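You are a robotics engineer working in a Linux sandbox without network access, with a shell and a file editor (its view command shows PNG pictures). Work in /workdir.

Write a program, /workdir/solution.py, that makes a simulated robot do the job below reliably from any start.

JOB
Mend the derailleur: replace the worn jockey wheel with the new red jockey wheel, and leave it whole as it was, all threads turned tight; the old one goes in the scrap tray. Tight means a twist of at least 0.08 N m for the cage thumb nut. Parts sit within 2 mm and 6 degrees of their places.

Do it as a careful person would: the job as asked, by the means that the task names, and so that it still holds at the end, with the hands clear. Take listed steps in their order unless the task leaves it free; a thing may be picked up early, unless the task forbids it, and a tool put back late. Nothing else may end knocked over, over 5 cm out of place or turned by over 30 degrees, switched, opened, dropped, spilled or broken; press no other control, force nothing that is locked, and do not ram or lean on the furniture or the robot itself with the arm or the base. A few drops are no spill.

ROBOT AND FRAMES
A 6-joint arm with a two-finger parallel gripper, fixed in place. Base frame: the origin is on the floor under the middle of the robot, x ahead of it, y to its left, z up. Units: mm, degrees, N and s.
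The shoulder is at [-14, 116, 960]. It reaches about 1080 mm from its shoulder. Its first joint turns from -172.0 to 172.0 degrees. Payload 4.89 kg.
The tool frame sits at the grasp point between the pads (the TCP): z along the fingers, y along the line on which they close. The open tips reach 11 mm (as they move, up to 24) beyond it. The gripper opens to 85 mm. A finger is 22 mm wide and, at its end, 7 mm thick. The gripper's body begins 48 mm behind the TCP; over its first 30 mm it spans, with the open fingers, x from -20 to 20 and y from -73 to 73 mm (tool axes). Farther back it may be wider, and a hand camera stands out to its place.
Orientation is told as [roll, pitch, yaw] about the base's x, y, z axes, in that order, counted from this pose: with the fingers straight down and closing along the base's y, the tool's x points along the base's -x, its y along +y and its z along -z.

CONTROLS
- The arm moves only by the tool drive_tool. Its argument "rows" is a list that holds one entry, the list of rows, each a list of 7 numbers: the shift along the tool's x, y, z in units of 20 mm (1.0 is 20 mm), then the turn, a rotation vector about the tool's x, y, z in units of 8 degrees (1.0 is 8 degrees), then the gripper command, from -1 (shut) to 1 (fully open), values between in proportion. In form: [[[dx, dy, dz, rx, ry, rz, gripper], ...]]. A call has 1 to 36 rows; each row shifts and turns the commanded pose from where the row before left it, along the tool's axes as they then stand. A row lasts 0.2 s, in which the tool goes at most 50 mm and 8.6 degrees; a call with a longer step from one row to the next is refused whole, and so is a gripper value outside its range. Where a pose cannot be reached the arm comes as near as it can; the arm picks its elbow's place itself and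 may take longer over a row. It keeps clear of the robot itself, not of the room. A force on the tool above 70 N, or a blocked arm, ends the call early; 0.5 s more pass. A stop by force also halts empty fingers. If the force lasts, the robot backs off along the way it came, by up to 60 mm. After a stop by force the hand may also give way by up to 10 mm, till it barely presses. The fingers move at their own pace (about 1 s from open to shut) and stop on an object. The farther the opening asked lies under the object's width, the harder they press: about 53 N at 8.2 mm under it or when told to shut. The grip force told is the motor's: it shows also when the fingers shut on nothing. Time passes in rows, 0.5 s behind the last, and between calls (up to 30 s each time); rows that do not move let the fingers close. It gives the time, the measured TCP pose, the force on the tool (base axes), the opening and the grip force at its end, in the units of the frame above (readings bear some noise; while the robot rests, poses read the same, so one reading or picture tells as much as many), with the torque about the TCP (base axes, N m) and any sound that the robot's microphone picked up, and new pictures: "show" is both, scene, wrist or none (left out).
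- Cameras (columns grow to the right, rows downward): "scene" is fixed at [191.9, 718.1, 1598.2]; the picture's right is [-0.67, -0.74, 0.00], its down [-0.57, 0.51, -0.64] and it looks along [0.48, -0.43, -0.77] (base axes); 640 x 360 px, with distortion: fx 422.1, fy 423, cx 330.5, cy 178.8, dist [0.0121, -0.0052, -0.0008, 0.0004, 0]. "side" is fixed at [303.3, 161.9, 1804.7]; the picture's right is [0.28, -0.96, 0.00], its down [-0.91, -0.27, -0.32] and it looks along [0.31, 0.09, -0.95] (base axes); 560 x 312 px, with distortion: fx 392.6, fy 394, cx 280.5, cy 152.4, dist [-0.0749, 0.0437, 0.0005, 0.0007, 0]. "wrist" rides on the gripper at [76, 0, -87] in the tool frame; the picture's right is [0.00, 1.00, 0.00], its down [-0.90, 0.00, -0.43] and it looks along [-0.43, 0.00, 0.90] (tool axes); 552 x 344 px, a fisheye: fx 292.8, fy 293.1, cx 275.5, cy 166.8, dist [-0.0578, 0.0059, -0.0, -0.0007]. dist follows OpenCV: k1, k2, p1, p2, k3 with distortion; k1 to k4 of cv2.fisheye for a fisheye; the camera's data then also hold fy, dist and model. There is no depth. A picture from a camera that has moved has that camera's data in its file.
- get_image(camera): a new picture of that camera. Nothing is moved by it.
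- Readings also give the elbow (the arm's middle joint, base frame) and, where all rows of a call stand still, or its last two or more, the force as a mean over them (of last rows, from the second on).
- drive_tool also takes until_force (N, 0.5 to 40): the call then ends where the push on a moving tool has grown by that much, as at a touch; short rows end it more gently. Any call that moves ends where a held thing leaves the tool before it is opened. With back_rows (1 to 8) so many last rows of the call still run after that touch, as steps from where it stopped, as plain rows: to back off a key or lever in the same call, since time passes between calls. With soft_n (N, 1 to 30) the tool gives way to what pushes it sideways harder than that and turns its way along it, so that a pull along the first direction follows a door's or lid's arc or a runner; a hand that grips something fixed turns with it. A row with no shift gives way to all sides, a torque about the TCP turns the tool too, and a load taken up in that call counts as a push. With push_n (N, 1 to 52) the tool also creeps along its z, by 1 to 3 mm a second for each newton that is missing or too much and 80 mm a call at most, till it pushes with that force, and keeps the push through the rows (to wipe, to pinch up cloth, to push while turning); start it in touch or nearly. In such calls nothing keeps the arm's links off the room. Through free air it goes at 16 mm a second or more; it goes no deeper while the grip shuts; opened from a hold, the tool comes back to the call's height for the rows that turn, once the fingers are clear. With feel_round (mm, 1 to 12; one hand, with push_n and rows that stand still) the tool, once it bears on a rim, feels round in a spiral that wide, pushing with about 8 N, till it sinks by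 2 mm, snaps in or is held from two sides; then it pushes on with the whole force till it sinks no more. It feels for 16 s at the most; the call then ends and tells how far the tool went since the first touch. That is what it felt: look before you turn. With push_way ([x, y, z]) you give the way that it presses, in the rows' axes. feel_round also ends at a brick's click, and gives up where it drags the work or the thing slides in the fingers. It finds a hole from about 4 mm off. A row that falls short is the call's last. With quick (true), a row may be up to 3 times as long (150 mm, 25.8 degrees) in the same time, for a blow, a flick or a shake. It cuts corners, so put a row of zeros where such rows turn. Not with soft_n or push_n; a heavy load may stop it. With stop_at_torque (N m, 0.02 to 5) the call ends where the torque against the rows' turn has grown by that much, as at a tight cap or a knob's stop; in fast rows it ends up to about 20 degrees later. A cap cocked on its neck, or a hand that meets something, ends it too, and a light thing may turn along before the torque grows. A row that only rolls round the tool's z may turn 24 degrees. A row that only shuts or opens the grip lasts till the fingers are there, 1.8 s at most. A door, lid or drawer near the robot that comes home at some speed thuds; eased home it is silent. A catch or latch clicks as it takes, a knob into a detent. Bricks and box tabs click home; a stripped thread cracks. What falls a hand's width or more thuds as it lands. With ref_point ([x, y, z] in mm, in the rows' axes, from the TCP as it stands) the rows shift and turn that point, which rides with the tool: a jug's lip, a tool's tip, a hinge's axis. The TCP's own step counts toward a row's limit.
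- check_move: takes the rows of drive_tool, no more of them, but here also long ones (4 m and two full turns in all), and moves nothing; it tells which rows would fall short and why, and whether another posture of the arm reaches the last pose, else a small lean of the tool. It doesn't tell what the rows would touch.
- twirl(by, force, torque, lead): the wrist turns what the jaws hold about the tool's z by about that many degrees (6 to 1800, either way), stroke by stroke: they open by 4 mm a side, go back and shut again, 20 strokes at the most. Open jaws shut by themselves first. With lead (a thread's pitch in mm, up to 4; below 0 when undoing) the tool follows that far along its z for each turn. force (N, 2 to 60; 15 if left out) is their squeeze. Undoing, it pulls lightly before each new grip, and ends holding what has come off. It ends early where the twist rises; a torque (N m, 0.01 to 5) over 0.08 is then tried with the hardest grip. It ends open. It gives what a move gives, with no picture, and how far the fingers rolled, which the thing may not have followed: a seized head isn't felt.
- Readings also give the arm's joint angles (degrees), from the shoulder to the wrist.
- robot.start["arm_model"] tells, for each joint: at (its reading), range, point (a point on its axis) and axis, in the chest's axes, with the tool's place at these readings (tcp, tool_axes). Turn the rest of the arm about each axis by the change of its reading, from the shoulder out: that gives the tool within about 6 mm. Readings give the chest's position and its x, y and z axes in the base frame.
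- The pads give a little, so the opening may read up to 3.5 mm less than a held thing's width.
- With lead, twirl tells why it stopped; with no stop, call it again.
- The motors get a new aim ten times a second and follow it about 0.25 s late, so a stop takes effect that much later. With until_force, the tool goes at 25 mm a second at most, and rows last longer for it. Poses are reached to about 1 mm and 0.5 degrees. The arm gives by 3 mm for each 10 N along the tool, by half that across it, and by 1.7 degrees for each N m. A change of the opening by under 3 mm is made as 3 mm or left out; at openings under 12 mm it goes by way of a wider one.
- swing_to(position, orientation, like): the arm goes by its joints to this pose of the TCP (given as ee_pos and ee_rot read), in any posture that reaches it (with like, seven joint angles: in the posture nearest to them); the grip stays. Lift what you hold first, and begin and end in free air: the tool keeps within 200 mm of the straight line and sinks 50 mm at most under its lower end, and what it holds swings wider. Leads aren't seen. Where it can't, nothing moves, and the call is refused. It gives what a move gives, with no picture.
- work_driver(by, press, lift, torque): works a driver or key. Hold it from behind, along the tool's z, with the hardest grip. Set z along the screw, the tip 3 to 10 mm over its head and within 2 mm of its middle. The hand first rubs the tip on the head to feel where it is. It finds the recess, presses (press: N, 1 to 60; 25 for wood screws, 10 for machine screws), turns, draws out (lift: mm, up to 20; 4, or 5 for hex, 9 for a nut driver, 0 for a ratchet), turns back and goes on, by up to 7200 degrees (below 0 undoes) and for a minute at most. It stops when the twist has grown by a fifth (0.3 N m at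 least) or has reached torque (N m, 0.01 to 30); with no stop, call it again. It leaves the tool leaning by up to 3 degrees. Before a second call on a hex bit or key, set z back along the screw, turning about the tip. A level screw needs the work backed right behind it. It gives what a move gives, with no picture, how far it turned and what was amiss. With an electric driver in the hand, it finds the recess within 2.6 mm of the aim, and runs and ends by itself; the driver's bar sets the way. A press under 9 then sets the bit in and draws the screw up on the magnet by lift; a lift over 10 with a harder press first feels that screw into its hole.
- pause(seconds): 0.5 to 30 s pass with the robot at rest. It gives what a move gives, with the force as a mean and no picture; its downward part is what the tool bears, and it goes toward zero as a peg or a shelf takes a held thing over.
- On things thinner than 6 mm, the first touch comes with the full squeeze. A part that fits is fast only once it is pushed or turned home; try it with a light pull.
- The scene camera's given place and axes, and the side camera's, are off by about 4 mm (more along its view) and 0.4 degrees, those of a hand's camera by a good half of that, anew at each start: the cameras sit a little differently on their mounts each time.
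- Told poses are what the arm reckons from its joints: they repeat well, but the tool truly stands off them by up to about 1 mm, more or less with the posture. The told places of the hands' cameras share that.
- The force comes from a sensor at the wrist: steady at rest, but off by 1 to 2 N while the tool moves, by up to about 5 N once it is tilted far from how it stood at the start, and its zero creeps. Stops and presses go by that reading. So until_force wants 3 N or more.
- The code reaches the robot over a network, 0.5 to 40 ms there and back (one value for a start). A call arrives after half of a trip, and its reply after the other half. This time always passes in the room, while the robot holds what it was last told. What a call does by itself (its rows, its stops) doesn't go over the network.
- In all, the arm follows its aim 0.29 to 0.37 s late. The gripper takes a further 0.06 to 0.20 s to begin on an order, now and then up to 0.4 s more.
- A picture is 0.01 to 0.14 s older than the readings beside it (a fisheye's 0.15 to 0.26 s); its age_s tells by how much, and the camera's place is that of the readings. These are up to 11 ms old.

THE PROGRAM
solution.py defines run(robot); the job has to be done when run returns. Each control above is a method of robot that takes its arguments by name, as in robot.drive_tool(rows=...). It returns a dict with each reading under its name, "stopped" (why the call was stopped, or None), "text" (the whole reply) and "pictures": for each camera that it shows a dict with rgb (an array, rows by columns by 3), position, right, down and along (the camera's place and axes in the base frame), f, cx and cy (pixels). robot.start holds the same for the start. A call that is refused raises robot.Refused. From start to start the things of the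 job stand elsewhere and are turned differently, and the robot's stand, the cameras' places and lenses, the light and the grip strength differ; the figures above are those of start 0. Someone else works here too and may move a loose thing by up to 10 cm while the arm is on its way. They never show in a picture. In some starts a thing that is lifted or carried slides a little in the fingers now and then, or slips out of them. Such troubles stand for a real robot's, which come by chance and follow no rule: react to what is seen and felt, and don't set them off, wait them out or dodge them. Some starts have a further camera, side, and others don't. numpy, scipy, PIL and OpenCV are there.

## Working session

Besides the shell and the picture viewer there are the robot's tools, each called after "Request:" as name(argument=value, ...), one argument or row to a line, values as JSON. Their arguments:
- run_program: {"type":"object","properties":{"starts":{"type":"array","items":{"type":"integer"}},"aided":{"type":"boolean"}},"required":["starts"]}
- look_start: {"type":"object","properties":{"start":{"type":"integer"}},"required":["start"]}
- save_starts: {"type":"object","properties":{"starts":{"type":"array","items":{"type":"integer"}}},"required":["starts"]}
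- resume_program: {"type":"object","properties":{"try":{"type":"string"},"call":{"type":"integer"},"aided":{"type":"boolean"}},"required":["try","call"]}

Start 0 reads:
clock: 0.0
ee_pos: [302.1, 314.5, 1066.0]
ee_rot: [0.0, 0.0, 0.1]
wrist_force: [-0.1, 0.2, 0.0]
ft_torque: [-0.02, -0.01, 0.0]
finger_gap: 85.1
grasp_force: 0.0
joint angles: [32.6, -15.5, 0.0, 114.5, 99.0, 90.0, 32.5]
elbow: [-40.0, -55.1, 1368.9]
chest position: [-0.0, 0.0, 960.1]
chest axes: [[1.0, 0.0, 0.0], [0.0, 1.0, 0.0], [0.0, 0.0, 1.0]]
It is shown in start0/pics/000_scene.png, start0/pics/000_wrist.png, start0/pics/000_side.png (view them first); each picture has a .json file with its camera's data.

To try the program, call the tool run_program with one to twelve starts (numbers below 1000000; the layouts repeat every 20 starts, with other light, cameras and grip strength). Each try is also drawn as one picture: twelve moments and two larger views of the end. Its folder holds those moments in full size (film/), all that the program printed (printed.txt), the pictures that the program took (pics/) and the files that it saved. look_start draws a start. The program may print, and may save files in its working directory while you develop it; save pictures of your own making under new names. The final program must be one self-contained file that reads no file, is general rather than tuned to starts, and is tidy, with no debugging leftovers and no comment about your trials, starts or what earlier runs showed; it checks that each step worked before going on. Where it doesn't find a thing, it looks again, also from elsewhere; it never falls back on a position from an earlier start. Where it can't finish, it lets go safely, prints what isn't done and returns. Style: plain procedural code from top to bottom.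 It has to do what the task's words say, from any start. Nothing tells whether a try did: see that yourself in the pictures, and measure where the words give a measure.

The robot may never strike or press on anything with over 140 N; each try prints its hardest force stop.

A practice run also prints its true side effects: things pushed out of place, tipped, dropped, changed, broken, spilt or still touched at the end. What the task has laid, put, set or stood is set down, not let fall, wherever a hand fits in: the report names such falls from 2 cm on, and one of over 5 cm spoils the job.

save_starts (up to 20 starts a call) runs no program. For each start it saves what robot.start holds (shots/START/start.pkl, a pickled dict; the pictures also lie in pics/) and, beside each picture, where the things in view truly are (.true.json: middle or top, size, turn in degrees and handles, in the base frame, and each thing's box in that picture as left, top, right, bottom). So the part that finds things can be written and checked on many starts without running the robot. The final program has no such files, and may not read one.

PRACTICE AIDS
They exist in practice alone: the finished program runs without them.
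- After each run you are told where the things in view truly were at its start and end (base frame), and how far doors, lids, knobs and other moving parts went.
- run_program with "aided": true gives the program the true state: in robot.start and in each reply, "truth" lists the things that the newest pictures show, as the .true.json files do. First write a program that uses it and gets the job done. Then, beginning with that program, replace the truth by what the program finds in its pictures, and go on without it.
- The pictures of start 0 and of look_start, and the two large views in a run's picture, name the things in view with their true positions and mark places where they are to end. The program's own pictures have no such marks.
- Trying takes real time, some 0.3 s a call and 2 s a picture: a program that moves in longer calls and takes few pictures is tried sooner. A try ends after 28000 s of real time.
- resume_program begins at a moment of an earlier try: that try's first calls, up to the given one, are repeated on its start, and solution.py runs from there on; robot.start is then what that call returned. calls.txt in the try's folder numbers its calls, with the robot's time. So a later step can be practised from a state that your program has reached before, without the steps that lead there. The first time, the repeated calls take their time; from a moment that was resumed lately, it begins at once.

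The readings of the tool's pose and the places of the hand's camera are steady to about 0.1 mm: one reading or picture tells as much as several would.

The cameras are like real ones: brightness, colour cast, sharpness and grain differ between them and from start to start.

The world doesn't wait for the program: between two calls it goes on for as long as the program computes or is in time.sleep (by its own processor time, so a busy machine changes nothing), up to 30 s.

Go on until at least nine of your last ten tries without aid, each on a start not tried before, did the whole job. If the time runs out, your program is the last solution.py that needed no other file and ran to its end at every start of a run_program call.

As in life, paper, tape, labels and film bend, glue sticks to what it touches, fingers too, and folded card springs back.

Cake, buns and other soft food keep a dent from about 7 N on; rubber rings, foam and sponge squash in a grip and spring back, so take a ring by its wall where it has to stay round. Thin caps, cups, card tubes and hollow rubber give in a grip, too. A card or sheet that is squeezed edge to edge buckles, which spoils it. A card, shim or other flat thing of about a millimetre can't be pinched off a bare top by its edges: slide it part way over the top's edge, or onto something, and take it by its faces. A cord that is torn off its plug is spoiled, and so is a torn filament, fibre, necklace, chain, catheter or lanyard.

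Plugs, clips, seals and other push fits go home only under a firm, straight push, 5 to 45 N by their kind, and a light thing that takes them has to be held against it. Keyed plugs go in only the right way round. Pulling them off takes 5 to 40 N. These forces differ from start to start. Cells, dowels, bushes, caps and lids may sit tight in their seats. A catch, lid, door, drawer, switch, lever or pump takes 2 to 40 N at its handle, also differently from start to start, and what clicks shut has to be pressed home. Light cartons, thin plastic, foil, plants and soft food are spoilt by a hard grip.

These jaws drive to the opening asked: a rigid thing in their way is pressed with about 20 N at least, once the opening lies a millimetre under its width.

```bash
cd /workdir && ls -laR . | head -50 && cat start0/pics/*.json; nproc; python3 -V
```

```text
.:
total 16
drwxr-xr-x  4 agent agent 4096 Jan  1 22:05 .
drwxr-xr-x 22 root  root  4096 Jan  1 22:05 ..
drwxr-xr-x  2 agent agent 4096 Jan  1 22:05 pics
drwxr-xr-x  3 agent agent 4096 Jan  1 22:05 start0

./pics:
total 8
drwxr-xr-x 2 agent agent 4096 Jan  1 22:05 .
drwxr-xr-x 4 agent agent 4096 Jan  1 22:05 ..

./start0:
total 12
drwxr-xr-x 3 agent agent 4096 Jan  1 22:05 .
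drwxr-xr-x 4 agent agent 4096 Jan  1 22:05 ..
drwxr-xr-x 2 agent agent 4096 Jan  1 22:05 pics

./start0/pics:
total 988
drwxr-xr-x 2 agent agent   4096 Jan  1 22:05 .
drwxr-xr-x 3 agent agent   4096 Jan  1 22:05 ..
-rw-r--r-- 1 agent agent    275 Jan  1  1970 000_scene.json
-rw-r--r-- 1 agent agent 385135 Jan  1  1970 000_scene.png
-rw-r--r-- 1 agent agent    274 Jan  1  1970 000_side.json
-rw-r--r-- 1 agent agent 308387 Jan  1  1970 000_side.png
-rw-r--r-- 1 agent agent    267 Jan  1  1970 000_wrist.json
-rw-r--r-- 1 agent agent 286963 Jan  1  1970 000_wrist.png
{"position": [191.9, 718.1, 1598.2], "right": [-0.6693, -0.743, 0.0], "down": [-0.5713, 0.5146, -0.6394], "along": [0.4751, -0.4279, -0.7689], "f": 422.1, "cx": 330.5, "cy": 178.8, "fy": 423.0, "dist": [0.0121, -0.0052, -0.0008, 0.0004, 0], "model": "radial", "age_s": 0.037}{"position": [303.3, 161.9, 1804.7], "right": [0.2828, -0.9592, 0.0], "down": [-0.9086, -0.2679, -0.3203], "along": [0.3072, 0.0906, -0.9473], "f": 392.6, "cx": 280.5, "cy": 152.4, "fy": 394.0, "dist": [-0.0749, 0.0437, 0.0005, 0.0007, 0], "model": "radial", "age_s": 0.038}{"position": [225.3, 315.5, 1154.4], "right": [-0.0024, 1.0, 0.0011], "down": [0.9031, 0.0016, 0.4294], "along": [0.4294, 0.002, -0.9031], "f": 292.8, "cx": 275.5, "cy": 166.8, "fy": 293.1, "dist": [-0.0578, 0.0059, -0.0, -0.0007], "model": "fisheye", "age_s": 0.205}2
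Python 3.13.15
```

View /workdir/start0/pics/000_scene.png

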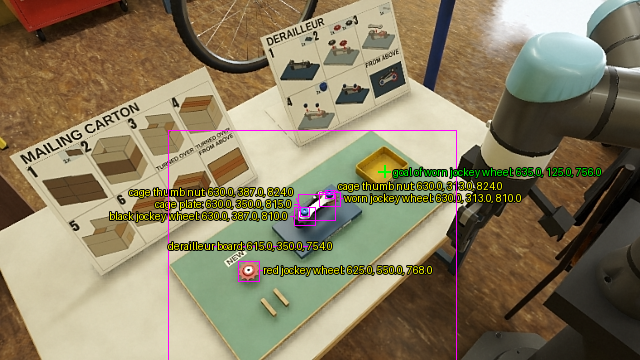

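View /workdir/start0/pics/000_wrist.png

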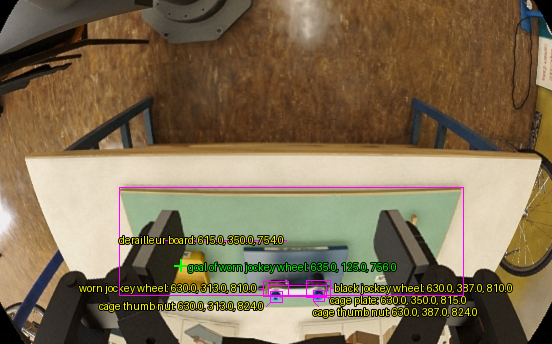

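View /workdir/start0/pics/000_side.png

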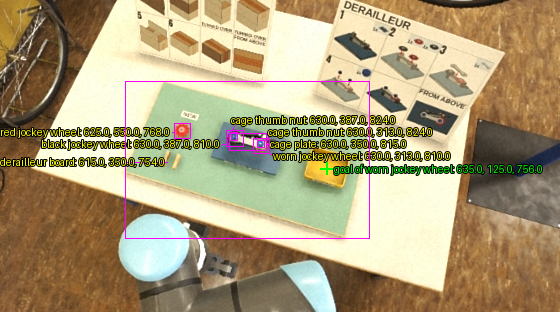

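Request:
save_starts(
  starts=[0,1,2,3,4,5,6,7,8,9,10,11,12,13,14,15,16,17,18,19],
)

```text
shots/0: start.pkl, pics/000_scene.true.json, pics/000_wrist.true.json, pics/000_side.true.json
shots/1: start.pkl, pics/000_scene.true.json, pics/000_wrist.true.json, pics/000_side.true.json
shots/2: start.pkl, pics/000_scene.true.json, pics/000_wrist.true.json, pics/000_side.true.json
shots/3: start.pkl, pics/000_scene.true.json, pics/000_wrist.true.json, pics/000_side.true.json
shots/4: start.pkl, pics/000_scene.true.json, pics/000_wrist.true.json, pics/000_side.true.json
shots/5: start.pkl, pics/000_scene.true.json, pics/000_wrist.true.json, pics/000_side.true.json
shots/6: start.pkl, pics/000_scene.true.json, pics/000_wrist.true.json, pics/000_side.true.json
shots/7: start.pkl, pics/000_scene.true.json, pics/000_wrist.true.json, pics/000_side.true.json
shots/8: start.pkl, pics/000_scene.true.json, pics/000_wrist.true.json, pics/000_side.true.json
shots/9: start.pkl, pics/000_scene.true.json, pics/000_wrist.true.json, pics/000_side.true.json
shots/10: start.pkl, pics/000_scene.true.json, pics/000_wrist.true.json, pics/000_side.true.json
shots/11: start.pkl, pics/000_scene.true.json, pics/000_wrist.true.json, pics/000_side.true.json
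shots/12: start.pkl, pics/000_scene.true.json, pics/000_wrist.true.json, pics/000_side.true.json
shots/13: start.pkl, pics/000_scene.true.json, pics/000_wrist.true.json, pics/000_side.true.json
shots/14: start.pkl, pics/000_scene.true.json, pics/000_wrist.true.json, pics/000_side.true.json
shots/15: start.pkl, pics/000_scene.true.json, pics/000_wrist.true.json, pics/000_side.true.json
shots/16: start.pkl, pics/000_scene.true.json, pics/000_wrist.true.json, pics/000_side.true.json
shots/17: start.pkl, pics/000_scene.true.json, pics/000_wrist.true.json, pics/000_side.true.json
shots/18: start.pkl, pics/000_scene.true.json, pics/000_wrist.true.json, pics/000_side.true.json
shots/19: start.pkl, pics/000_scene.true.json, pics/000_wrist.true.json, pics/000_side.true.json
```

```bash
cd /workdir && ls -R shots/0 && cat shots/0/pics/000_scene.true.json && python3 -c "
import pickle
s=pickle.load(open('shots/0/start.pkl','rb'))
for k,v in s.items():
    if k=='pictures':
        for c,p in v.items(): print(c,{a:(b if a!='rgb' else b.shape) for a,b in p.items()})
    else: print(k,v)
"
```

```text
shots/0:
pics
start.pkl

shots/0/pics:
000_scene.json
000_scene.png
000_scene.true.json
000_side.json
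000_side.png
000_side.true.json
000_wrist.json
000_wrist.png
000_wrist.true.json
{"time_s": 0.0, "things": [{"name": "black jockey wheel", "centre": [630.0, 387.0, 810.0], "size": [46.0, 46.0, 8.0], "yaw": -90.0, "tilt": 0, "foot_top_z": [806.0, 814.0], "box": [294, 207, 315, 225]}, {"name": "red jockey wheel", "centre": [625.0, 550.0, 768.0], "size": [46.0, 46.0, 8.0], "yaw": -90.0, "tilt": 0, "foot_top_z": [764.0, 772.0], "box": [238, 261, 259, 281]}, {"name": "cage plate", "centre": [630.0, 350.0, 815.0], "size": [100.0, 26.0, 3.0], "yaw": -90.0, "tilt": 0, "foot_top_z": [814.0, 817.0], "box": [298, 194, 335, 220]}, {"name": "cage thumb nut", "centre": [630.0, 387.0, 824.0], "size": [19.0, 19.0, 14.0], "yaw": -90.0, "tilt": 0, "foot_top_z": [817.0, 831.0], "box": [300, 207, 309, 216]}, {"name": "cage thumb nut", "centre": [630.0, 313.0, 824.0], "size": [19.0, 19.0, 14.0], "yaw": -90.0, "tilt": 0, "foot_top_z": [817.0, 831.0], "box": [325, 190, 334, 198]}, {"name": "worn jockey wheel", "centre": [630.0, 313.0, 810.0], "size": [46.0, 46.0, 8.0], "yaw": -90.0, "tilt": 0, "foot_top_z": [806.0, 814.0], "box": [319, 192, 340, 206]}, {"name": "scrap", "top": [635.0, 125.0, 756.0], "size": [104.0, 84.0], "yaw": -90.0}, {"name": "derailleur board", "centre": [615.0, 350.0, 754.0], "size": [640.0, 300.0, 28.0], "yaw": -90.0, "tilt": 0, "foot_top_z": [740.0, 767.0], "box": [168, 130, 456, 364]}]}stopped None
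text clock: 0.0
ee_pos: [302.1, 314.5, 1066.0]
ee_rot: [0.0, 0.0, 0.1]
wrist_force: [-0.1, 0.2, 0.0]
ft_torque: [-0.02, -0.01, 0.0]
finger_gap: 85.1
grasp_force: 0.0
joint angles: [32.6, -15.5, 0.0, 114.5, 99.0, 90.0, 32.5]
elbow: [-40.0, -55.1, 1368.9]
chest position: [-0.0, 0.0, 960.1]
chest axes: [[1.0, 0.0, 0.0], [0.0, 1.0, 0.0], [0.0, 0.0, 1.0]]
clock 0.0
ee_pos [302.1, 314.5, 1066.0]
ee_rot [0.0, 0.0, 0.1]
wrist_force [-0.1, 0.2, 0.0]
ft_torque [-0.02, -0.01, 0.0]
finger_gap 85.1
grasp_force 0.0
joint angles [32.6, -15.5, 0.0, 114.5, 99.0, 90.0, 32.5]
elbow [-40.0, -55.1, 1368.9]
chest position [-0.0, 0.0, 960.1]
chest axes [[1.0, 0.0, 0.0], [0.0, 1.0, 0.0], [0.0, 0.0, 1.0]]
scene {'position': array([ 191.9,  718.1, 1598.2]), 'right': array([-0.6693, -0.743 ,  0.    ]), 'down': array([-0.5713,  0.5146, -0.6394]), 'along': array([ 0.4751, -0.4279, -0.7689]), 'f': 422.1, 'cx': 330.5, 'cy': 178.8, 'fy': 423.0, 'dist': array([ 0.0121, -0.0052, -0.0008,  0.0004,  0.    ]), 'model': 'radial', 'age_s': 0.037, 'rgb': (360, 640, 3)}
wrist {'position': array([ 225.3,  315.5, 1154.4]), 'right': array([-0.0024,  1.    ,  0.0011]), 'down': array([0.9031, 0.0016, 0.4294]), 'along': array([ 0.4294,  0.002 , -0.9031]), 'f': 292.8, 'cx': 275.5, 'cy': 166.8, 'fy': 293.1, 'dist': array([-0.0578,  0.0059, -0.    , -0.0007]), 'model': 'fisheye', 'age_s': 0.205, 'rgb': (344, 552, 3)}
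side {'position': array([ 303.3,  161.9, 1804.7]), 'right': array([ 0.2828, -0.9592,  0.    ]), 'down': array([-0.9086, -0.2679, -0.3203]), 'along': array([ 0.3072,  0.0906, -0.9473]), 'f': 392.6, 'cx': 280.5, 'cy': 152.4, 'fy': 394.0, 'dist': array([-0.0749,  0.0437,  0.0005,  0.0007,  0.    ]), 'model': 'radial', 'age_s': 0.038, 'rgb': (312, 560, 3)}
arm_model {'at': [32.64, -15.53, 0.0, 114.55, 99.03, 89.96, 32.52], 'range': [[-170.0, 170.0], [-95.0, 112.0], [0.0, 0.0], [2.0, 164.0], [-66.0, 273.0], [-170.0, 170.0], [-175.0, 175.0]], 'point': [[60.0, 0.0, 0.0], [-14.4, 116.2, 0.0], [-14.4, 116.2, 0.0], [-39.6, -55.5, 409.5], [286.4, 153.3, 348.1], [217.9, 260.3, 348.1], [302.1, 314.3, 248.1]], 'axis': [[0.0, 0.0, 1.0], [-0.5393, 0.8421, 0.0], [0.0, 0.0, 0.0], [-0.5393, 0.8421, 0.0], [0.5393, -0.8421, 0.0], [-0.8421, -0.5393, -0.0003], [-0.0001, 0.0008, -1.0]], 'slides': [False, False, False, False, False, False, False], 'tcp': [302.1, 314.4, 106.0], 'tool_axes': [[-1.0, -0.0021, 0.0001], [-0.0021, 1.0, 0.0008], [-0.0001, 0.0008, -1.0]]}
```

```bash
cd /workdir && python3 -c "
import pickle,json,glob
import numpy as np
for i in range(20):
    s=pickle.load(open(f'shots/{i}/start.pkl','rb'))
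    print('START',i,s['ee_pos'],s['ee_rot'],s['chest position'],[k for k in ('scene','wrist','side') if k in s or k in s.get('pictures',{})], s['joint angles'])
    seen=set()
    for f in sorted(glob.glob(f'shots/{i}/pics/*.true.json')):
        for t in json.load(open(f))['things']:
            k=(t['name'],tuple(t.get('centre',t.get('top'))))
            if k in seen: continue
            seen.add(k)
            print('   ',t['name'],t.get('centre',t.get('top')),t['size'],t['yaw'],t.get('foot_top_z'))
"
python3 - <<'E'
import pickle
s=pickle.load(open('/workdir/shots/0/start.pkl','rb'))
print(s.keys())
E
```

```text
START 0 [302.1, 314.5, 1066.0] [0.0, 0.0, 0.1] [-0.0, 0.0, 960.1] ['scene', 'wrist', 'side'] [32.6, -15.5, 0.0, 114.5, 99.0, 90.0, 32.5]
    black jockey wheel [630.0, 387.0, 810.0] [46.0, 46.0, 8.0] -90.0 [806.0, 814.0]
    red jockey wheel [625.0, 550.0, 768.0] [46.0, 46.0, 8.0] -90.0 [764.0, 772.0]
    cage plate [630.0, 350.0, 815.0] [100.0, 26.0, 3.0] -90.0 [814.0, 817.0]
    cage thumb nut [630.0, 387.0, 824.0] [19.0, 19.0, 14.0] -90.0 [817.0, 831.0]
    cage thumb nut [630.0, 313.0, 824.0] [19.0, 19.0, 14.0] -90.0 [817.0, 831.0]
    worn jockey wheel [630.0, 313.0, 810.0] [46.0, 46.0, 8.0] -90.0 [806.0, 814.0]
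    scrap [635.0, 125.0, 756.0] [104.0, 84.0] -90.0 None
    derailleur board [615.0, 350.0, 754.0] [640.0, 300.0, 28.0] -90.0 [740.0, 767.0]
START 1 [594.9, -152.2, 1061.9] [0.0, 0.0, 0.0] [-0.1, -0.1, 960.1] ['scene', 'wrist', 'side'] [-29.8, 7.5, 0.0, 93.9, 101.4, 90.0, -29.8]
    black jockey wheel [580.0, 337.0, 810.0] [46.0, 46.0, 8.0] -90.0 [806.0, 814.0]
    red jockey wheel [575.0, 500.0, 768.0] [46.0, 46.0, 8.0] -90.0 [764.0, 772.0]
    cage plate [580.0, 300.0, 815.0] [100.0, 26.0, 3.0] -90.0 [814.0, 817.0]
    cage thumb nut [580.0, 337.0, 824.0] [19.0, 19.0, 14.0] -90.0 [817.0, 831.0]
    cage thumb nut [580.0, 263.0, 824.0] [19.0, 19.0, 14.0] -90.0 [817.0, 831.0]
    worn jockey wheel [580.0, 263.0, 810.0] [46.0, 46.0, 8.0] -90.0 [806.0, 814.0]
    scrap [585.0, 75.0, 756.0] [104.0, 84.0] -90.0 None
    scrap tray [585.0, 75.0, 766.0] [110.0, 90.0, 28.0] -90.0 [752.0, 780.0]
    derailleur leaflet [863.0, 66.0, 873.0] [420.0, 193.0, 265.0] -85.0 [740.0, 1005.0]
START 2 [542.6, 139.4, 1078.5] [0.0, 0.0, 0.0] [-0.0, 0.2, 960.0] ['scene', 'wrist', 'side'] [0.6, -0.3, 0.0, 99.8, 99.4, 90.0, 0.6]
    black jockey wheel [630.0, 387.0, 810.0] [46.0, 46.0, 8.0] -90.0 [806.0, 814.0]
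    red jockey wheel [625.0, 550.0, 768.0] [46.0, 46.0, 8.0] -90.0 [764.0, 772.0]
    cage plate [630.0, 350.0, 815.0] [100.0, 26.0, 3.0] -90.0 [814.0, 817.0]
    cage thumb nut [630.0, 387.0, 824.0] [19.0, 19.0, 14.0] -90.0 [817.0, 831.0]
    cage thumb nut [630.0, 313.0, 824.0] [19.0, 19.0, 14.0] -90.0 [817.0, 831.0]
    worn jockey wheel [630.0, 313.0, 810.0] [46.0, 46.0, 8.0] -90.0 [806.0, 814.0]
    scrap [635.0, 125.0, 756.0] [104.0, 84.0] -90.0 None
    scrap tray [635.0, 125.0, 766.0] [110.0, 90.0, 28.0] -90.0 [752.0, 780.0]
    derailleur in its jig [630.0, 350.0, 790.0] [190.0, 110.0, 76.0] -90.0 [752.0, 828.0]
    derailleur board [615.0, 350.0, 754.0] [640.0, 300.0, 28.0] -90.0 [740.0, 767.0]
    derailleur leaflet [892.0, 24.0, 873.0] [420.0, 193.0, 265.0] -91.0 [740.0, 1005.0]
START 3 [440.7, -117.2, 1101.1] [0.0, 0.0, 0.0] [-0.2, 0.0, 960.2] ['scene', 'wrist', 'side'] [-36.8, -15.8, 0.0, 109.6, 93.7, 90.0, -36.7]
    black jockey wheel [680.0, 337.0, 810.0] [46.0, 46.0, 8.0] -90.0 [806.0, 814.0]
    red jockey wheel [675.0, 500.0, 768.0] [46.0, 46.0, 8.0] -90.0 [764.0, 772.0]
    cage plate [680.0, 300.0, 815.0] [100.0, 26.0, 3.0] -90.0 [814.0, 817.0]
    cage thumb nut [680.0, 337.0, 824.0] [19.0, 19.0, 14.0] -90.0 [817.0, 831.0]
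    cage thumb nut [680.0, 263.0, 824.0] [19.0, 19.0, 14.0] -90.0 [817.0, 831.0]
    worn jockey wheel [680.0, 263.0, 810.0] [46.0, 46.0, 8.0] -90.0 [806.0, 814.0]
    scrap [685.0, 75.0, 756.0] [104.0, 84.0] -90.0 None
START 4 [542.2, -141.8, 1117.3] [0.0, -0.1, 0.0] [-0.0, -0.1, 959.9] ['scene', 'wrist', 'side'] [-31.9, -1.0, 0.0, 94.7, 93.9, 89.9, -31.9]
    black jockey wheel [630.0, 387.0, 810.0] [46.0, 46.0, 8.0] -90.0 [806.0, 814.0]
    red jockey wheel [625.0, 550.0, 768.0] [46.0, 46.0, 8.0] -90.0 [764.0, 772.0]
    cage plate [630.0, 350.0, 815.0] [100.0, 26.0, 3.0] -90.0 [814.0, 817.0]
    cage thumb nut [630.0, 387.0, 824.0] [19.0, 19.0, 14.0] -90.0 [817.0, 831.0]
    cage thumb nut [630.0, 313.0, 824.0] [19.0, 19.0, 14.0] -90.0 [817.0, 831.0]
    worn jockey wheel [630.0, 313.0, 810.0] [46.0, 46.0, 8.0] -90.0 [806.0, 814.0]
    scrap [635.0, 125.0, 756.0] [104.0, 84.0] -90.0 None
START 5 [333.7, 360.3, 1017.7] [0.0, 0.0, -0.1] [0.0, -0.1, 960.1] ['scene', 'wrist', 'side'] [35.6, -5.4, 0.0, 113.8, 108.3, 90.0, 35.7]
    black jockey wheel [630.0, 387.0, 810.0] [46.0, 46.0, 8.0] -90.0 [806.0, 814.0]
    red jockey wheel [625.0, 550.0, 768.0] [46.0, 46.0, 8.0] -90.0 [764.0, 772.0]
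    cage plate [630.0, 350.0, 815.0] [100.0, 26.0, 3.0] -90.0 [814.0, 817.0]
    cage thumb nut [630.0, 387.0, 824.0] [19.0, 19.0, 14.0] -90.0 [817.0, 831.0]
    cage thumb nut [630.0, 313.0, 824.0] [19.0, 19.0, 14.0] -90.0 [817.0, 831.0]
    worn jockey wheel [630.0, 313.0, 810.0] [46.0, 46.0, 8.0] -90.0 [806.0, 814.0]
    scrap [635.0, 125.0, 756.0] [104.0, 84.0] -90.0 None
    derailleur board [615.0, 350.0, 754.0] [640.0, 300.0, 28.0] -90.0 [740.0, 767.0]
    derailleur in its jig [630.0, 350.0, 790.0] [190.0, 110.0, 76.0] -90.0 [752.0, 828.0]
START 6 [584.2, 73.4, 1014.9] [0.1, 0.0, 0.0] [-0.0, 0.0, 960.0] ['scene', 'wrist', 'side'] [-6.7, 5.5, 0.0, 103.3, 108.8, 89.9, -6.7]
    black jockey wheel [630.0, 387.0, 810.0] [46.0, 46.0, 8.0] -90.0 [806.0, 814.0]
    red jockey wheel [625.0, 550.0, 768.0] [46.0, 46.0, 8.0] -90.0 [764.0, 772.0]
    cage plate [630.0, 350.0, 815.0] [100.0, 26.0, 3.0] -90.0 [814.0, 817.0]
    cage thumb nut [630.0, 387.0, 824.0] [19.0, 19.0, 14.0] -90.0 [817.0, 831.0]
    cage thumb nut [630.0, 313.0, 824.0] [19.0, 19.0, 14.0] -90.0 [817.0, 831.0]
    worn jockey wheel [630.0, 313.0, 810.0] [46.0, 46.0, 8.0] -90.0 [806.0, 814.0]
    scrap [635.0, 125.0, 756.0] [104.0, 84.0] -90.0 None
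    scrap tray [635.0, 125.0, 766.0] [110.0, 90.0, 28.0] -90.0 [752.0, 780.0]
    derailleur leaflet [899.0, 49.0, 873.0] [420.0, 193.0, 265.0] -93.0 [740.0, 1005.0]
    derailleur in its jig [630.0, 350.0, 790.0] [190.0, 110.0, 76.0] -90.0 [752.0, 828.0]
    derailleur board [615.0, 350.0, 754.0] [640.0, 300.0, 28.0] -90.0 [740.0, 767.0]
START 7 [396.0, 282.6, 1043.6] [0.1, 0.1, 0.0] [0.2, 0.1, 960.0] ['scene', 'wrist', 'side'] [22.2, -8.4, 0.0, 112.4, 103.9, 89.9, 22.2]
    black jockey wheel [630.0, 387.0, 810.0] [46.0, 46.0, 8.0] -90.0 [806.0, 814.0]
    red jockey wheel [625.0, 550.0, 768.0] [46.0, 46.0, 8.0] -90.0 [764.0, 772.0]
    cage plate [630.0, 350.0, 815.0] [100.0, 26.0, 3.0] -90.0 [814.0, 817.0]
    cage thumb nut [630.0, 387.0, 824.0] [19.0, 19.0, 14.0] -90.0 [817.0, 831.0]
    cage thumb nut [630.0, 313.0, 824.0] [19.0, 19.0, 14.0] -90.0 [817.0, 831.0]
    worn jockey wheel [630.0, 313.0, 810.0] [46.0, 46.0, 8.0] -90.0 [806.0, 814.0]
    scrap [635.0, 125.0, 756.0] [104.0, 84.0] -90.0 None
    derailleur in its jig [630.0, 350.0, 790.0] [190.0, 110.0, 76.0] -90.0 [752.0, 828.0]
    derailleur board [615.0, 350.0, 754.0] [640.0, 300.0, 28.0] -90.0 [740.0, 767.0]
    scrap tray [635.0, 125.0, 766.0] [110.0, 90.0, 28.0] -90.0 [752.0, 780.0]
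START 8 [463.4, 413.6, 1025.0] [0.0, 0.0, 0.0] [0.1, -0.0, 960.0] ['scene', 'wrist', 'side'] [32.3, 11.6, 0.0, 94.6, 106.2, 90.0, 32.3]
    black jockey wheel [630.0, 387.0, 810.0] [46.0, 46.0, 8.0] -90.0 [806.0, 814.0]
    red jockey wheel [625.0, 550.0, 768.0] [46.0, 46.0, 8.0] -90.0 [764.0, 772.0]
    cage plate [630.0, 350.0, 815.0] [100.0, 26.0, 3.0] -90.0 [814.0, 817.0]
    cage thumb nut [630.0, 387.0, 824.0] [19.0, 19.0, 14.0] -90.0 [817.0, 831.0]
    cage thumb nut [630.0, 313.0, 824.0] [19.0, 19.0, 14.0] -90.0 [817.0, 831.0]
    worn jockey wheel [630.0, 313.0, 810.0] [46.0, 46.0, 8.0] -90.0 [806.0, 814.0]
    scrap [635.0, 125.0, 756.0] [104.0, 84.0] -90.0 None
    derailleur in its jig [630.0, 350.0, 790.0] [190.0, 110.0, 76.0] -90.0 [752.0, 828.0]
    derailleur board [615.0, 350.0, 754.0] [640.0, 300.0, 28.0] -90.0 [740.0, 767.0]
    scrap tray [635.0, 125.0, 766.0] [110.0, 90.0, 28.0] -90.0 [752.0, 780.0]
START 9 [632.1, 2.6, 1028.5] [0.0, -0.1, 0.0] [-0.1, -0.1, 960.2] ['scene', 'wrist', 'side'] [-13.3, 10.7, 0.0, 95.2, 105.9, 90.0, -13.3]
    black jockey wheel [630.0, 387.0, 810.0] [46.0, 46.0, 8.0] -90.0 [806.0, 814.0]
    red jockey wheel [625.0, 550.0, 768.0] [46.0, 46.0, 8.0] -90.0 [764.0, 772.0]
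    cage plate [630.0, 350.0, 815.0] [100.0, 26.0, 3.0] -90.0 [814.0, 817.0]
    cage thumb nut [630.0, 387.0, 824.0] [19.0, 19.0, 14.0] -90.0 [817.0, 831.0]
    cage thumb nut [630.0, 313.0, 824.0] [19.0, 19.0, 14.0] -90.0 [817.0, 831.0]
    worn jockey wheel [630.0, 313.0, 810.0] [46.0, 46.0, 8.0] -90.0 [806.0, 814.0]
    scrap [635.0, 125.0, 756.0] [104.0, 84.0] -90.0 None
    scrap tray [635.0, 125.0, 766.0] [110.0, 90.0, 28.0] -90.0 [752.0, 780.0]
    derailleur leaflet [933.0, 82.0, 873.0] [420.0, 193.0, 265.0] -103.0 [740.0, 1005.0]
    derailleur in its jig [630.0, 350.0, 790.0] [190.0, 110.0, 76.0] -90.0 [752.0, 828.0]
    derailleur board [615.0, 350.0, 754.0] [640.0, 300.0, 28.0] -90.0 [740.0, 767.0]
START 10 [277.2, 340.1, 1093.1] [0.0, -0.1, 0.1] [-0.0, 0.1, 960.0] ['scene', 'wrist', 'side'] [38.1, -15.0, 0.0, 110.2, 95.2, 90.0, 38.0]
    black jockey wheel [680.0, 387.0, 810.0] [46.0, 46.0, 8.0] -90.0 [806.0, 814.0]
    red jockey wheel [675.0, 550.0, 768.0] [46.0, 46.0, 8.0] -90.0 [764.0, 772.0]
    cage plate [680.0, 350.0, 815.0] [100.0, 26.0, 3.0] -90.0 [814.0, 817.0]
    cage thumb nut [680.0, 387.0, 824.0] [19.0, 19.0, 14.0] -90.0 [817.0, 831.0]
    cage thumb nut [680.0, 313.0, 824.0] [19.0, 19.0, 14.0] -90.0 [817.0, 831.0]
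    worn jockey wheel [680.0, 313.0, 810.0] [46.0, 46.0, 8.0] -90.0 [806.0, 814.0]
    scrap [685.0, 125.0, 756.0] [104.0, 84.0] -90.0 None
START 11 [237.2, 387.9, 1047.4] [-0.1, 0.0, 0.0] [-0.1, -0.2, 959.9] ['scene', 'wrist', 'side'] [47.1, -10.4, 0.0, 113.5, 103.0, 90.0, 47.1]
    black jockey wheel [630.0, 337.0, 810.0] [46.0, 46.0, 8.0] -90.0 [806.0, 814.0]
    red jockey wheel [625.0, 500.0, 768.0] [46.0, 46.0, 8.0] -90.0 [764.0, 772.0]
    cage plate [630.0, 300.0, 815.0] [100.0, 26.0, 3.0] -90.0 [814.0, 817.0]
    cage thumb nut [630.0, 337.0, 824.0] [19.0, 19.0, 14.0] -90.0 [817.0, 831.0]
    cage thumb nut [630.0, 263.0, 824.0] [19.0, 19.0, 14.0] -90.0 [817.0, 831.0]
    worn jockey wheel [630.0, 263.0, 810.0] [46.0, 46.0, 8.0] -90.0 [806.0, 814.0]
    scrap [635.0, 75.0, 756.0] [104.0, 84.0] -90.0 None
START 12 [435.2, 378.5, 1038.3] [0.0, 0.1, 0.1] [-0.1, -0.2, 960.0] ['scene', 'wrist', 'side'] [30.7, 5.1, 0.0, 100.1, 105.1, 90.0, 30.6]
    black jockey wheel [630.0, 387.0, 810.0] [46.0, 46.0, 8.0] -90.0 [806.0, 814.0]
    red jockey wheel [625.0, 550.0, 768.0] [46.0, 46.0, 8.0] -90.0 [764.0, 772.0]
    cage plate [630.0, 350.0, 815.0] [100.0, 26.0, 3.0] -90.0 [814.0, 817.0]
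    cage thumb nut [630.0, 387.0, 824.0] [19.0, 19.0, 14.0] -90.0 [817.0, 831.0]
    cage thumb nut [630.0, 313.0, 824.0] [19.0, 19.0, 14.0] -90.0 [817.0, 831.0]
    worn jockey wheel [630.0, 313.0, 810.0] [46.0, 46.0, 8.0] -90.0 [806.0, 814.0]
    scrap [635.0, 125.0, 756.0] [104.0, 84.0] -90.0 None
    derailleur in its jig [630.0, 350.0, 790.0] [190.0, 110.0, 76.0] -90.0 [752.0, 828.0]
    derailleur board [615.0, 350.0, 754.0] [640.0, 300.0, 28.0] -90.0 [740.0, 767.0]
    scrap tray [635.0, 125.0, 766.0] [110.0, 90.0, 28.0] -90.0 [752.0, 780.0]
START 13 [211.3, 385.7, 1087.1] [0.0, 0.0, -0.1] [0.1, 0.1, 960.1] ['scene', 'wrist', 'side'] [49.7, -13.3, 0.0, 109.8, 96.6, 90.0, 49.7]
    black jockey wheel [630.0, 387.0, 810.0] [46.0, 46.0, 8.0] -90.0 [806.0, 814.0]
    red jockey wheel [625.0, 550.0, 768.0] [46.0, 46.0, 8.0] -90.0 [764.0, 772.0]
    cage plate [630.0, 350.0, 815.0] [100.0, 26.0, 3.0] -90.0 [814.0, 817.0]
    cage thumb nut [630.0, 387.0, 824.0] [19.0, 19.0, 14.0] -90.0 [817.0, 831.0]
    cage thumb nut [630.0, 313.0, 824.0] [19.0, 19.0, 14.0] -90.0 [817.0, 831.0]
    worn jockey wheel [630.0, 313.0, 810.0] [46.0, 46.0, 8.0] -90.0 [806.0, 814.0]
    scrap [635.0, 125.0, 756.0] [104.0, 84.0] -90.0 None
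START 14 [488.6, 210.4, 1058.7] [0.0, 0.0, 0.0] [0.1, -0.2, 960.1] ['scene', 'wrist', 'side'] [9.8, -3.3, 0.0, 105.6, 102.3, 90.0, 9.8]
    black jockey wheel [680.0, 337.0, 810.0] [46.0, 46.0, 8.0] -90.0 [806.0, 814.0]
    red jockey wheel [675.0, 500.0, 768.0] [46.0, 46.0, 8.0] -90.0 [764.0, 772.0]
    cage plate [680.0, 300.0, 815.0] [100.0, 26.0, 3.0] -90.0 [814.0, 817.0]
    cage thumb nut [680.0, 337.0, 824.0] [19.0, 19.0, 14.0] -90.0 [817.0, 831.0]
    cage thumb nut [680.0, 263.0, 824.0] [19.0, 19.0, 14.0] -90.0 [817.0, 831.0]
    worn jockey wheel [680.0, 263.0, 810.0] [46.0, 46.0, 8.0] -90.0 [806.0, 814.0]
    scrap [685.0, 75.0, 756.0] [104.0, 84.0] -90.0 None
    derailleur in its jig [680.0, 300.0, 790.0] [190.0, 110.0, 76.0] -90.0 [752.0, 828.0]
    derailleur board [665.0, 300.0, 754.0] [640.0, 300.0, 28.0] -90.0 [740.0, 767.0]
    scrap tray [685.0, 75.0, 766.0] [110.0, 90.0, 28.0] -90.0 [752.0, 780.0]
START 15 [391.7, 253.1, 1066.8] [0.0, 0.0, 0.0] [0.1, -0.0, 959.9] ['scene', 'wrist', 'side'] [18.6, -12.4, 0.0, 112.1, 99.7, 90.0, 18.6]
    black jockey wheel [730.0, 337.0, 810.0] [46.0, 46.0, 8.0] -90.0 [806.0, 814.0]
    red jockey wheel [725.0, 500.0, 768.0] [46.0, 46.0, 8.0] -90.0 [764.0, 772.0]
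    cage plate [730.0, 300.0, 815.0] [100.0, 26.0, 3.0] -90.0 [814.0, 817.0]
    cage thumb nut [730.0, 337.0, 824.0] [19.0, 19.0, 14.0] -90.0 [817.0, 831.0]
    cage thumb nut [730.0, 263.0, 824.0] [19.0, 19.0, 14.0] -90.0 [817.0, 831.0]
    worn jockey wheel [730.0, 263.0, 810.0] [46.0, 46.0, 8.0] -90.0 [806.0, 814.0]
    scrap [735.0, 75.0, 756.0] [104.0, 84.0] -90.0 None
START 16 [636.1, 30.3, 1056.2] [0.0, -0.1, 0.1] [0.1, 0.1, 960.0] ['scene', 'wrist', 'side'] [-10.4, 10.5, 0.0, 91.3, 101.8, 90.0, -10.5]
    black jockey wheel [680.0, 387.0, 810.0] [46.0, 46.0, 8.0] -90.0 [806.0, 814.0]
    red jockey wheel [675.0, 550.0, 768.0] [46.0, 46.0, 8.0] -90.0 [764.0, 772.0]
    cage plate [680.0, 350.0, 815.0] [100.0, 26.0, 3.0] -90.0 [814.0, 817.0]
    cage thumb nut [680.0, 387.0, 824.0] [19.0, 19.0, 14.0] -90.0 [817.0, 831.0]
    cage thumb nut [680.0, 313.0, 824.0] [19.0, 19.0, 14.0] -90.0 [817.0, 831.0]
    worn jockey wheel [680.0, 313.0, 810.0] [46.0, 46.0, 8.0] -90.0 [806.0, 814.0]
    scrap [685.0, 125.0, 756.0] [104.0, 84.0] -90.0 None
    scrap tray [685.0, 125.0, 766.0] [110.0, 90.0, 28.0] -90.0 [752.0, 780.0]
    derailleur leaflet [981.0, 32.0, 873.0] [420.0, 193.0, 265.0] -98.0 [740.0, 1005.0]
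    derailleur in its jig [680.0, 350.0, 790.0] [190.0, 110.0, 76.0] -90.0 [752.0, 828.0]
    derailleur board [665.0, 350.0, 754.0] [640.0, 300.0, 28.0] -90.0 [740.0, 767.0]
START 17 [394.1, 487.8, 1046.4] [0.0, 0.0, 0.0] [-0.1, -0.0, 959.9] ['scene', 'wrist', 'side'] [42.5, 12.7, 0.0, 90.0, 102.7, 90.0, 42.5]
    black jockey wheel [630.0, 337.0, 810.0] [46.0, 46.0, 8.0] -90.0 [806.0, 814.0]
    red jockey wheel [625.0, 500.0, 768.0] [46.0, 46.0, 8.0] -90.0 [764.0, 772.0]
    cage plate [630.0, 300.0, 815.0] [100.0, 26.0, 3.0] -90.0 [814.0, 817.0]
    cage thumb nut [630.0, 337.0, 824.0] [19.0, 19.0, 14.0] -90.0 [817.0, 831.0]
    cage thumb nut [630.0, 263.0, 824.0] [19.0, 19.0, 14.0] -90.0 [817.0, 831.0]
    worn jockey wheel [630.0, 263.0, 810.0] [46.0, 46.0, 8.0] -90.0 [806.0, 814.0]
    scrap [635.0, 75.0, 756.0] [104.0, 84.0] -90.0 None
    derailleur in its jig [630.0, 300.0, 790.0] [190.0, 110.0, 76.0] -90.0 [752.0, 828.0]
    derailleur board [615.0, 300.0, 754.0] [640.0, 300.0, 28.0] -90.0 [740.0, 767.0]
START 18 [216.1, 413.5, 1045.5] [0.1, 0.0, 0.1] [0.0, -0.0, 959.8] ['scene', 'wrist', 'side'] [51.6, -8.1, 0.0, 111.9, 103.9, 89.9, 51.6]
    black jockey wheel [630.0, 387.0, 810.0] [46.0, 46.0, 8.0] -90.0 [806.0, 814.0]
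    red jockey wheel [625.0, 550.0, 768.0] [46.0, 46.0, 8.0] -90.0 [764.0, 772.0]
    cage plate [630.0, 350.0, 815.0] [100.0, 26.0, 3.0] -90.0 [814.0, 817.0]
    cage thumb nut [630.0, 387.0, 824.0] [19.0, 19.0, 14.0] -90.0 [817.0, 831.0]
    cage thumb nut [630.0, 313.0, 824.0] [19.0, 19.0, 14.0] -90.0 [817.0, 831.0]
    worn jockey wheel [630.0, 313.0, 810.0] [46.0, 46.0, 8.0] -90.0 [806.0, 814.0]
    scrap [635.0, 125.0, 756.0] [104.0, 84.0] -90.0 None
START 19 [557.4, 59.9, 1009.8] [0.0, 0.0, 0.0] [-0.1, -0.0, 960.1] ['scene', 'wrist', 'side'] [-8.6, 1.9, 0.0, 107.9, 109.8, 90.0, -8.7]
    black jockey wheel [580.0, 337.0, 810.0] [46.0, 46.0, 8.0] -90.0 [806.0, 814.0]
    red jockey wheel [575.0, 500.0, 768.0] [46.0, 46.0, 8.0] -90.0 [764.0, 772.0]
    cage plate [580.0, 300.0, 815.0] [100.0, 26.0, 3.0] -90.0 [814.0, 817.0]
    cage thumb nut [580.0, 337.0, 824.0] [19.0, 19.0, 14.0] -90.0 [817.0, 831.0]
    cage thumb nut [580.0, 263.0, 824.0] [19.0, 19.0, 14.0] -90.0 [817.0, 831.0]
    worn jockey wheel [580.0, 263.0, 810.0] [46.0, 46.0, 8.0] -90.0 [806.0, 814.0]
    scrap [585.0, 75.0, 756.0] [104.0, 84.0] -90.0 None
    scrap tray [585.0, 75.0, 766.0] [110.0, 90.0, 28.0] -90.0 [752.0, 780.0]
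    derailleur in its jig [580.0, 300.0, 790.0] [190.0, 110.0, 76.0] -90.0 [752.0, 828.0]
    derailleur board [565.0, 300.0, 754.0] [640.0, 300.0, 28.0] -90.0 [740.0, 767.0]
    derailleur leaflet [879.0, 70.0, 873.0] [420.0, 193.0, 265.0] -84.0 [740.0, 1005.0]
dict_keys(['stopped', 'text', 'clock', 'ee_pos', 'ee_rot', 'wrist_force', 'ft_torque', 'finger_gap', 'grasp_force', 'joint angles', 'elbow', 'chest position', 'chest axes', 'pictures', 'arm_model'])
```

```bash
cd /workdir && mkdir -p v && python3 -c "
from PIL import Image
for n,c in enumerate(['scene']):
  for part in range(2):
    W=Image.new('RGB',(640*3,360*4))
    for j in range(10):
        i=part*10+j
        im=Image.open(f'shots/{i}/pics/000_{c}.png')
        W.paste(im,((j%3)*640,(j//3)*360))
    W.save(f'v/{c}_{part}.png')
"
```

```text
(no output)
```

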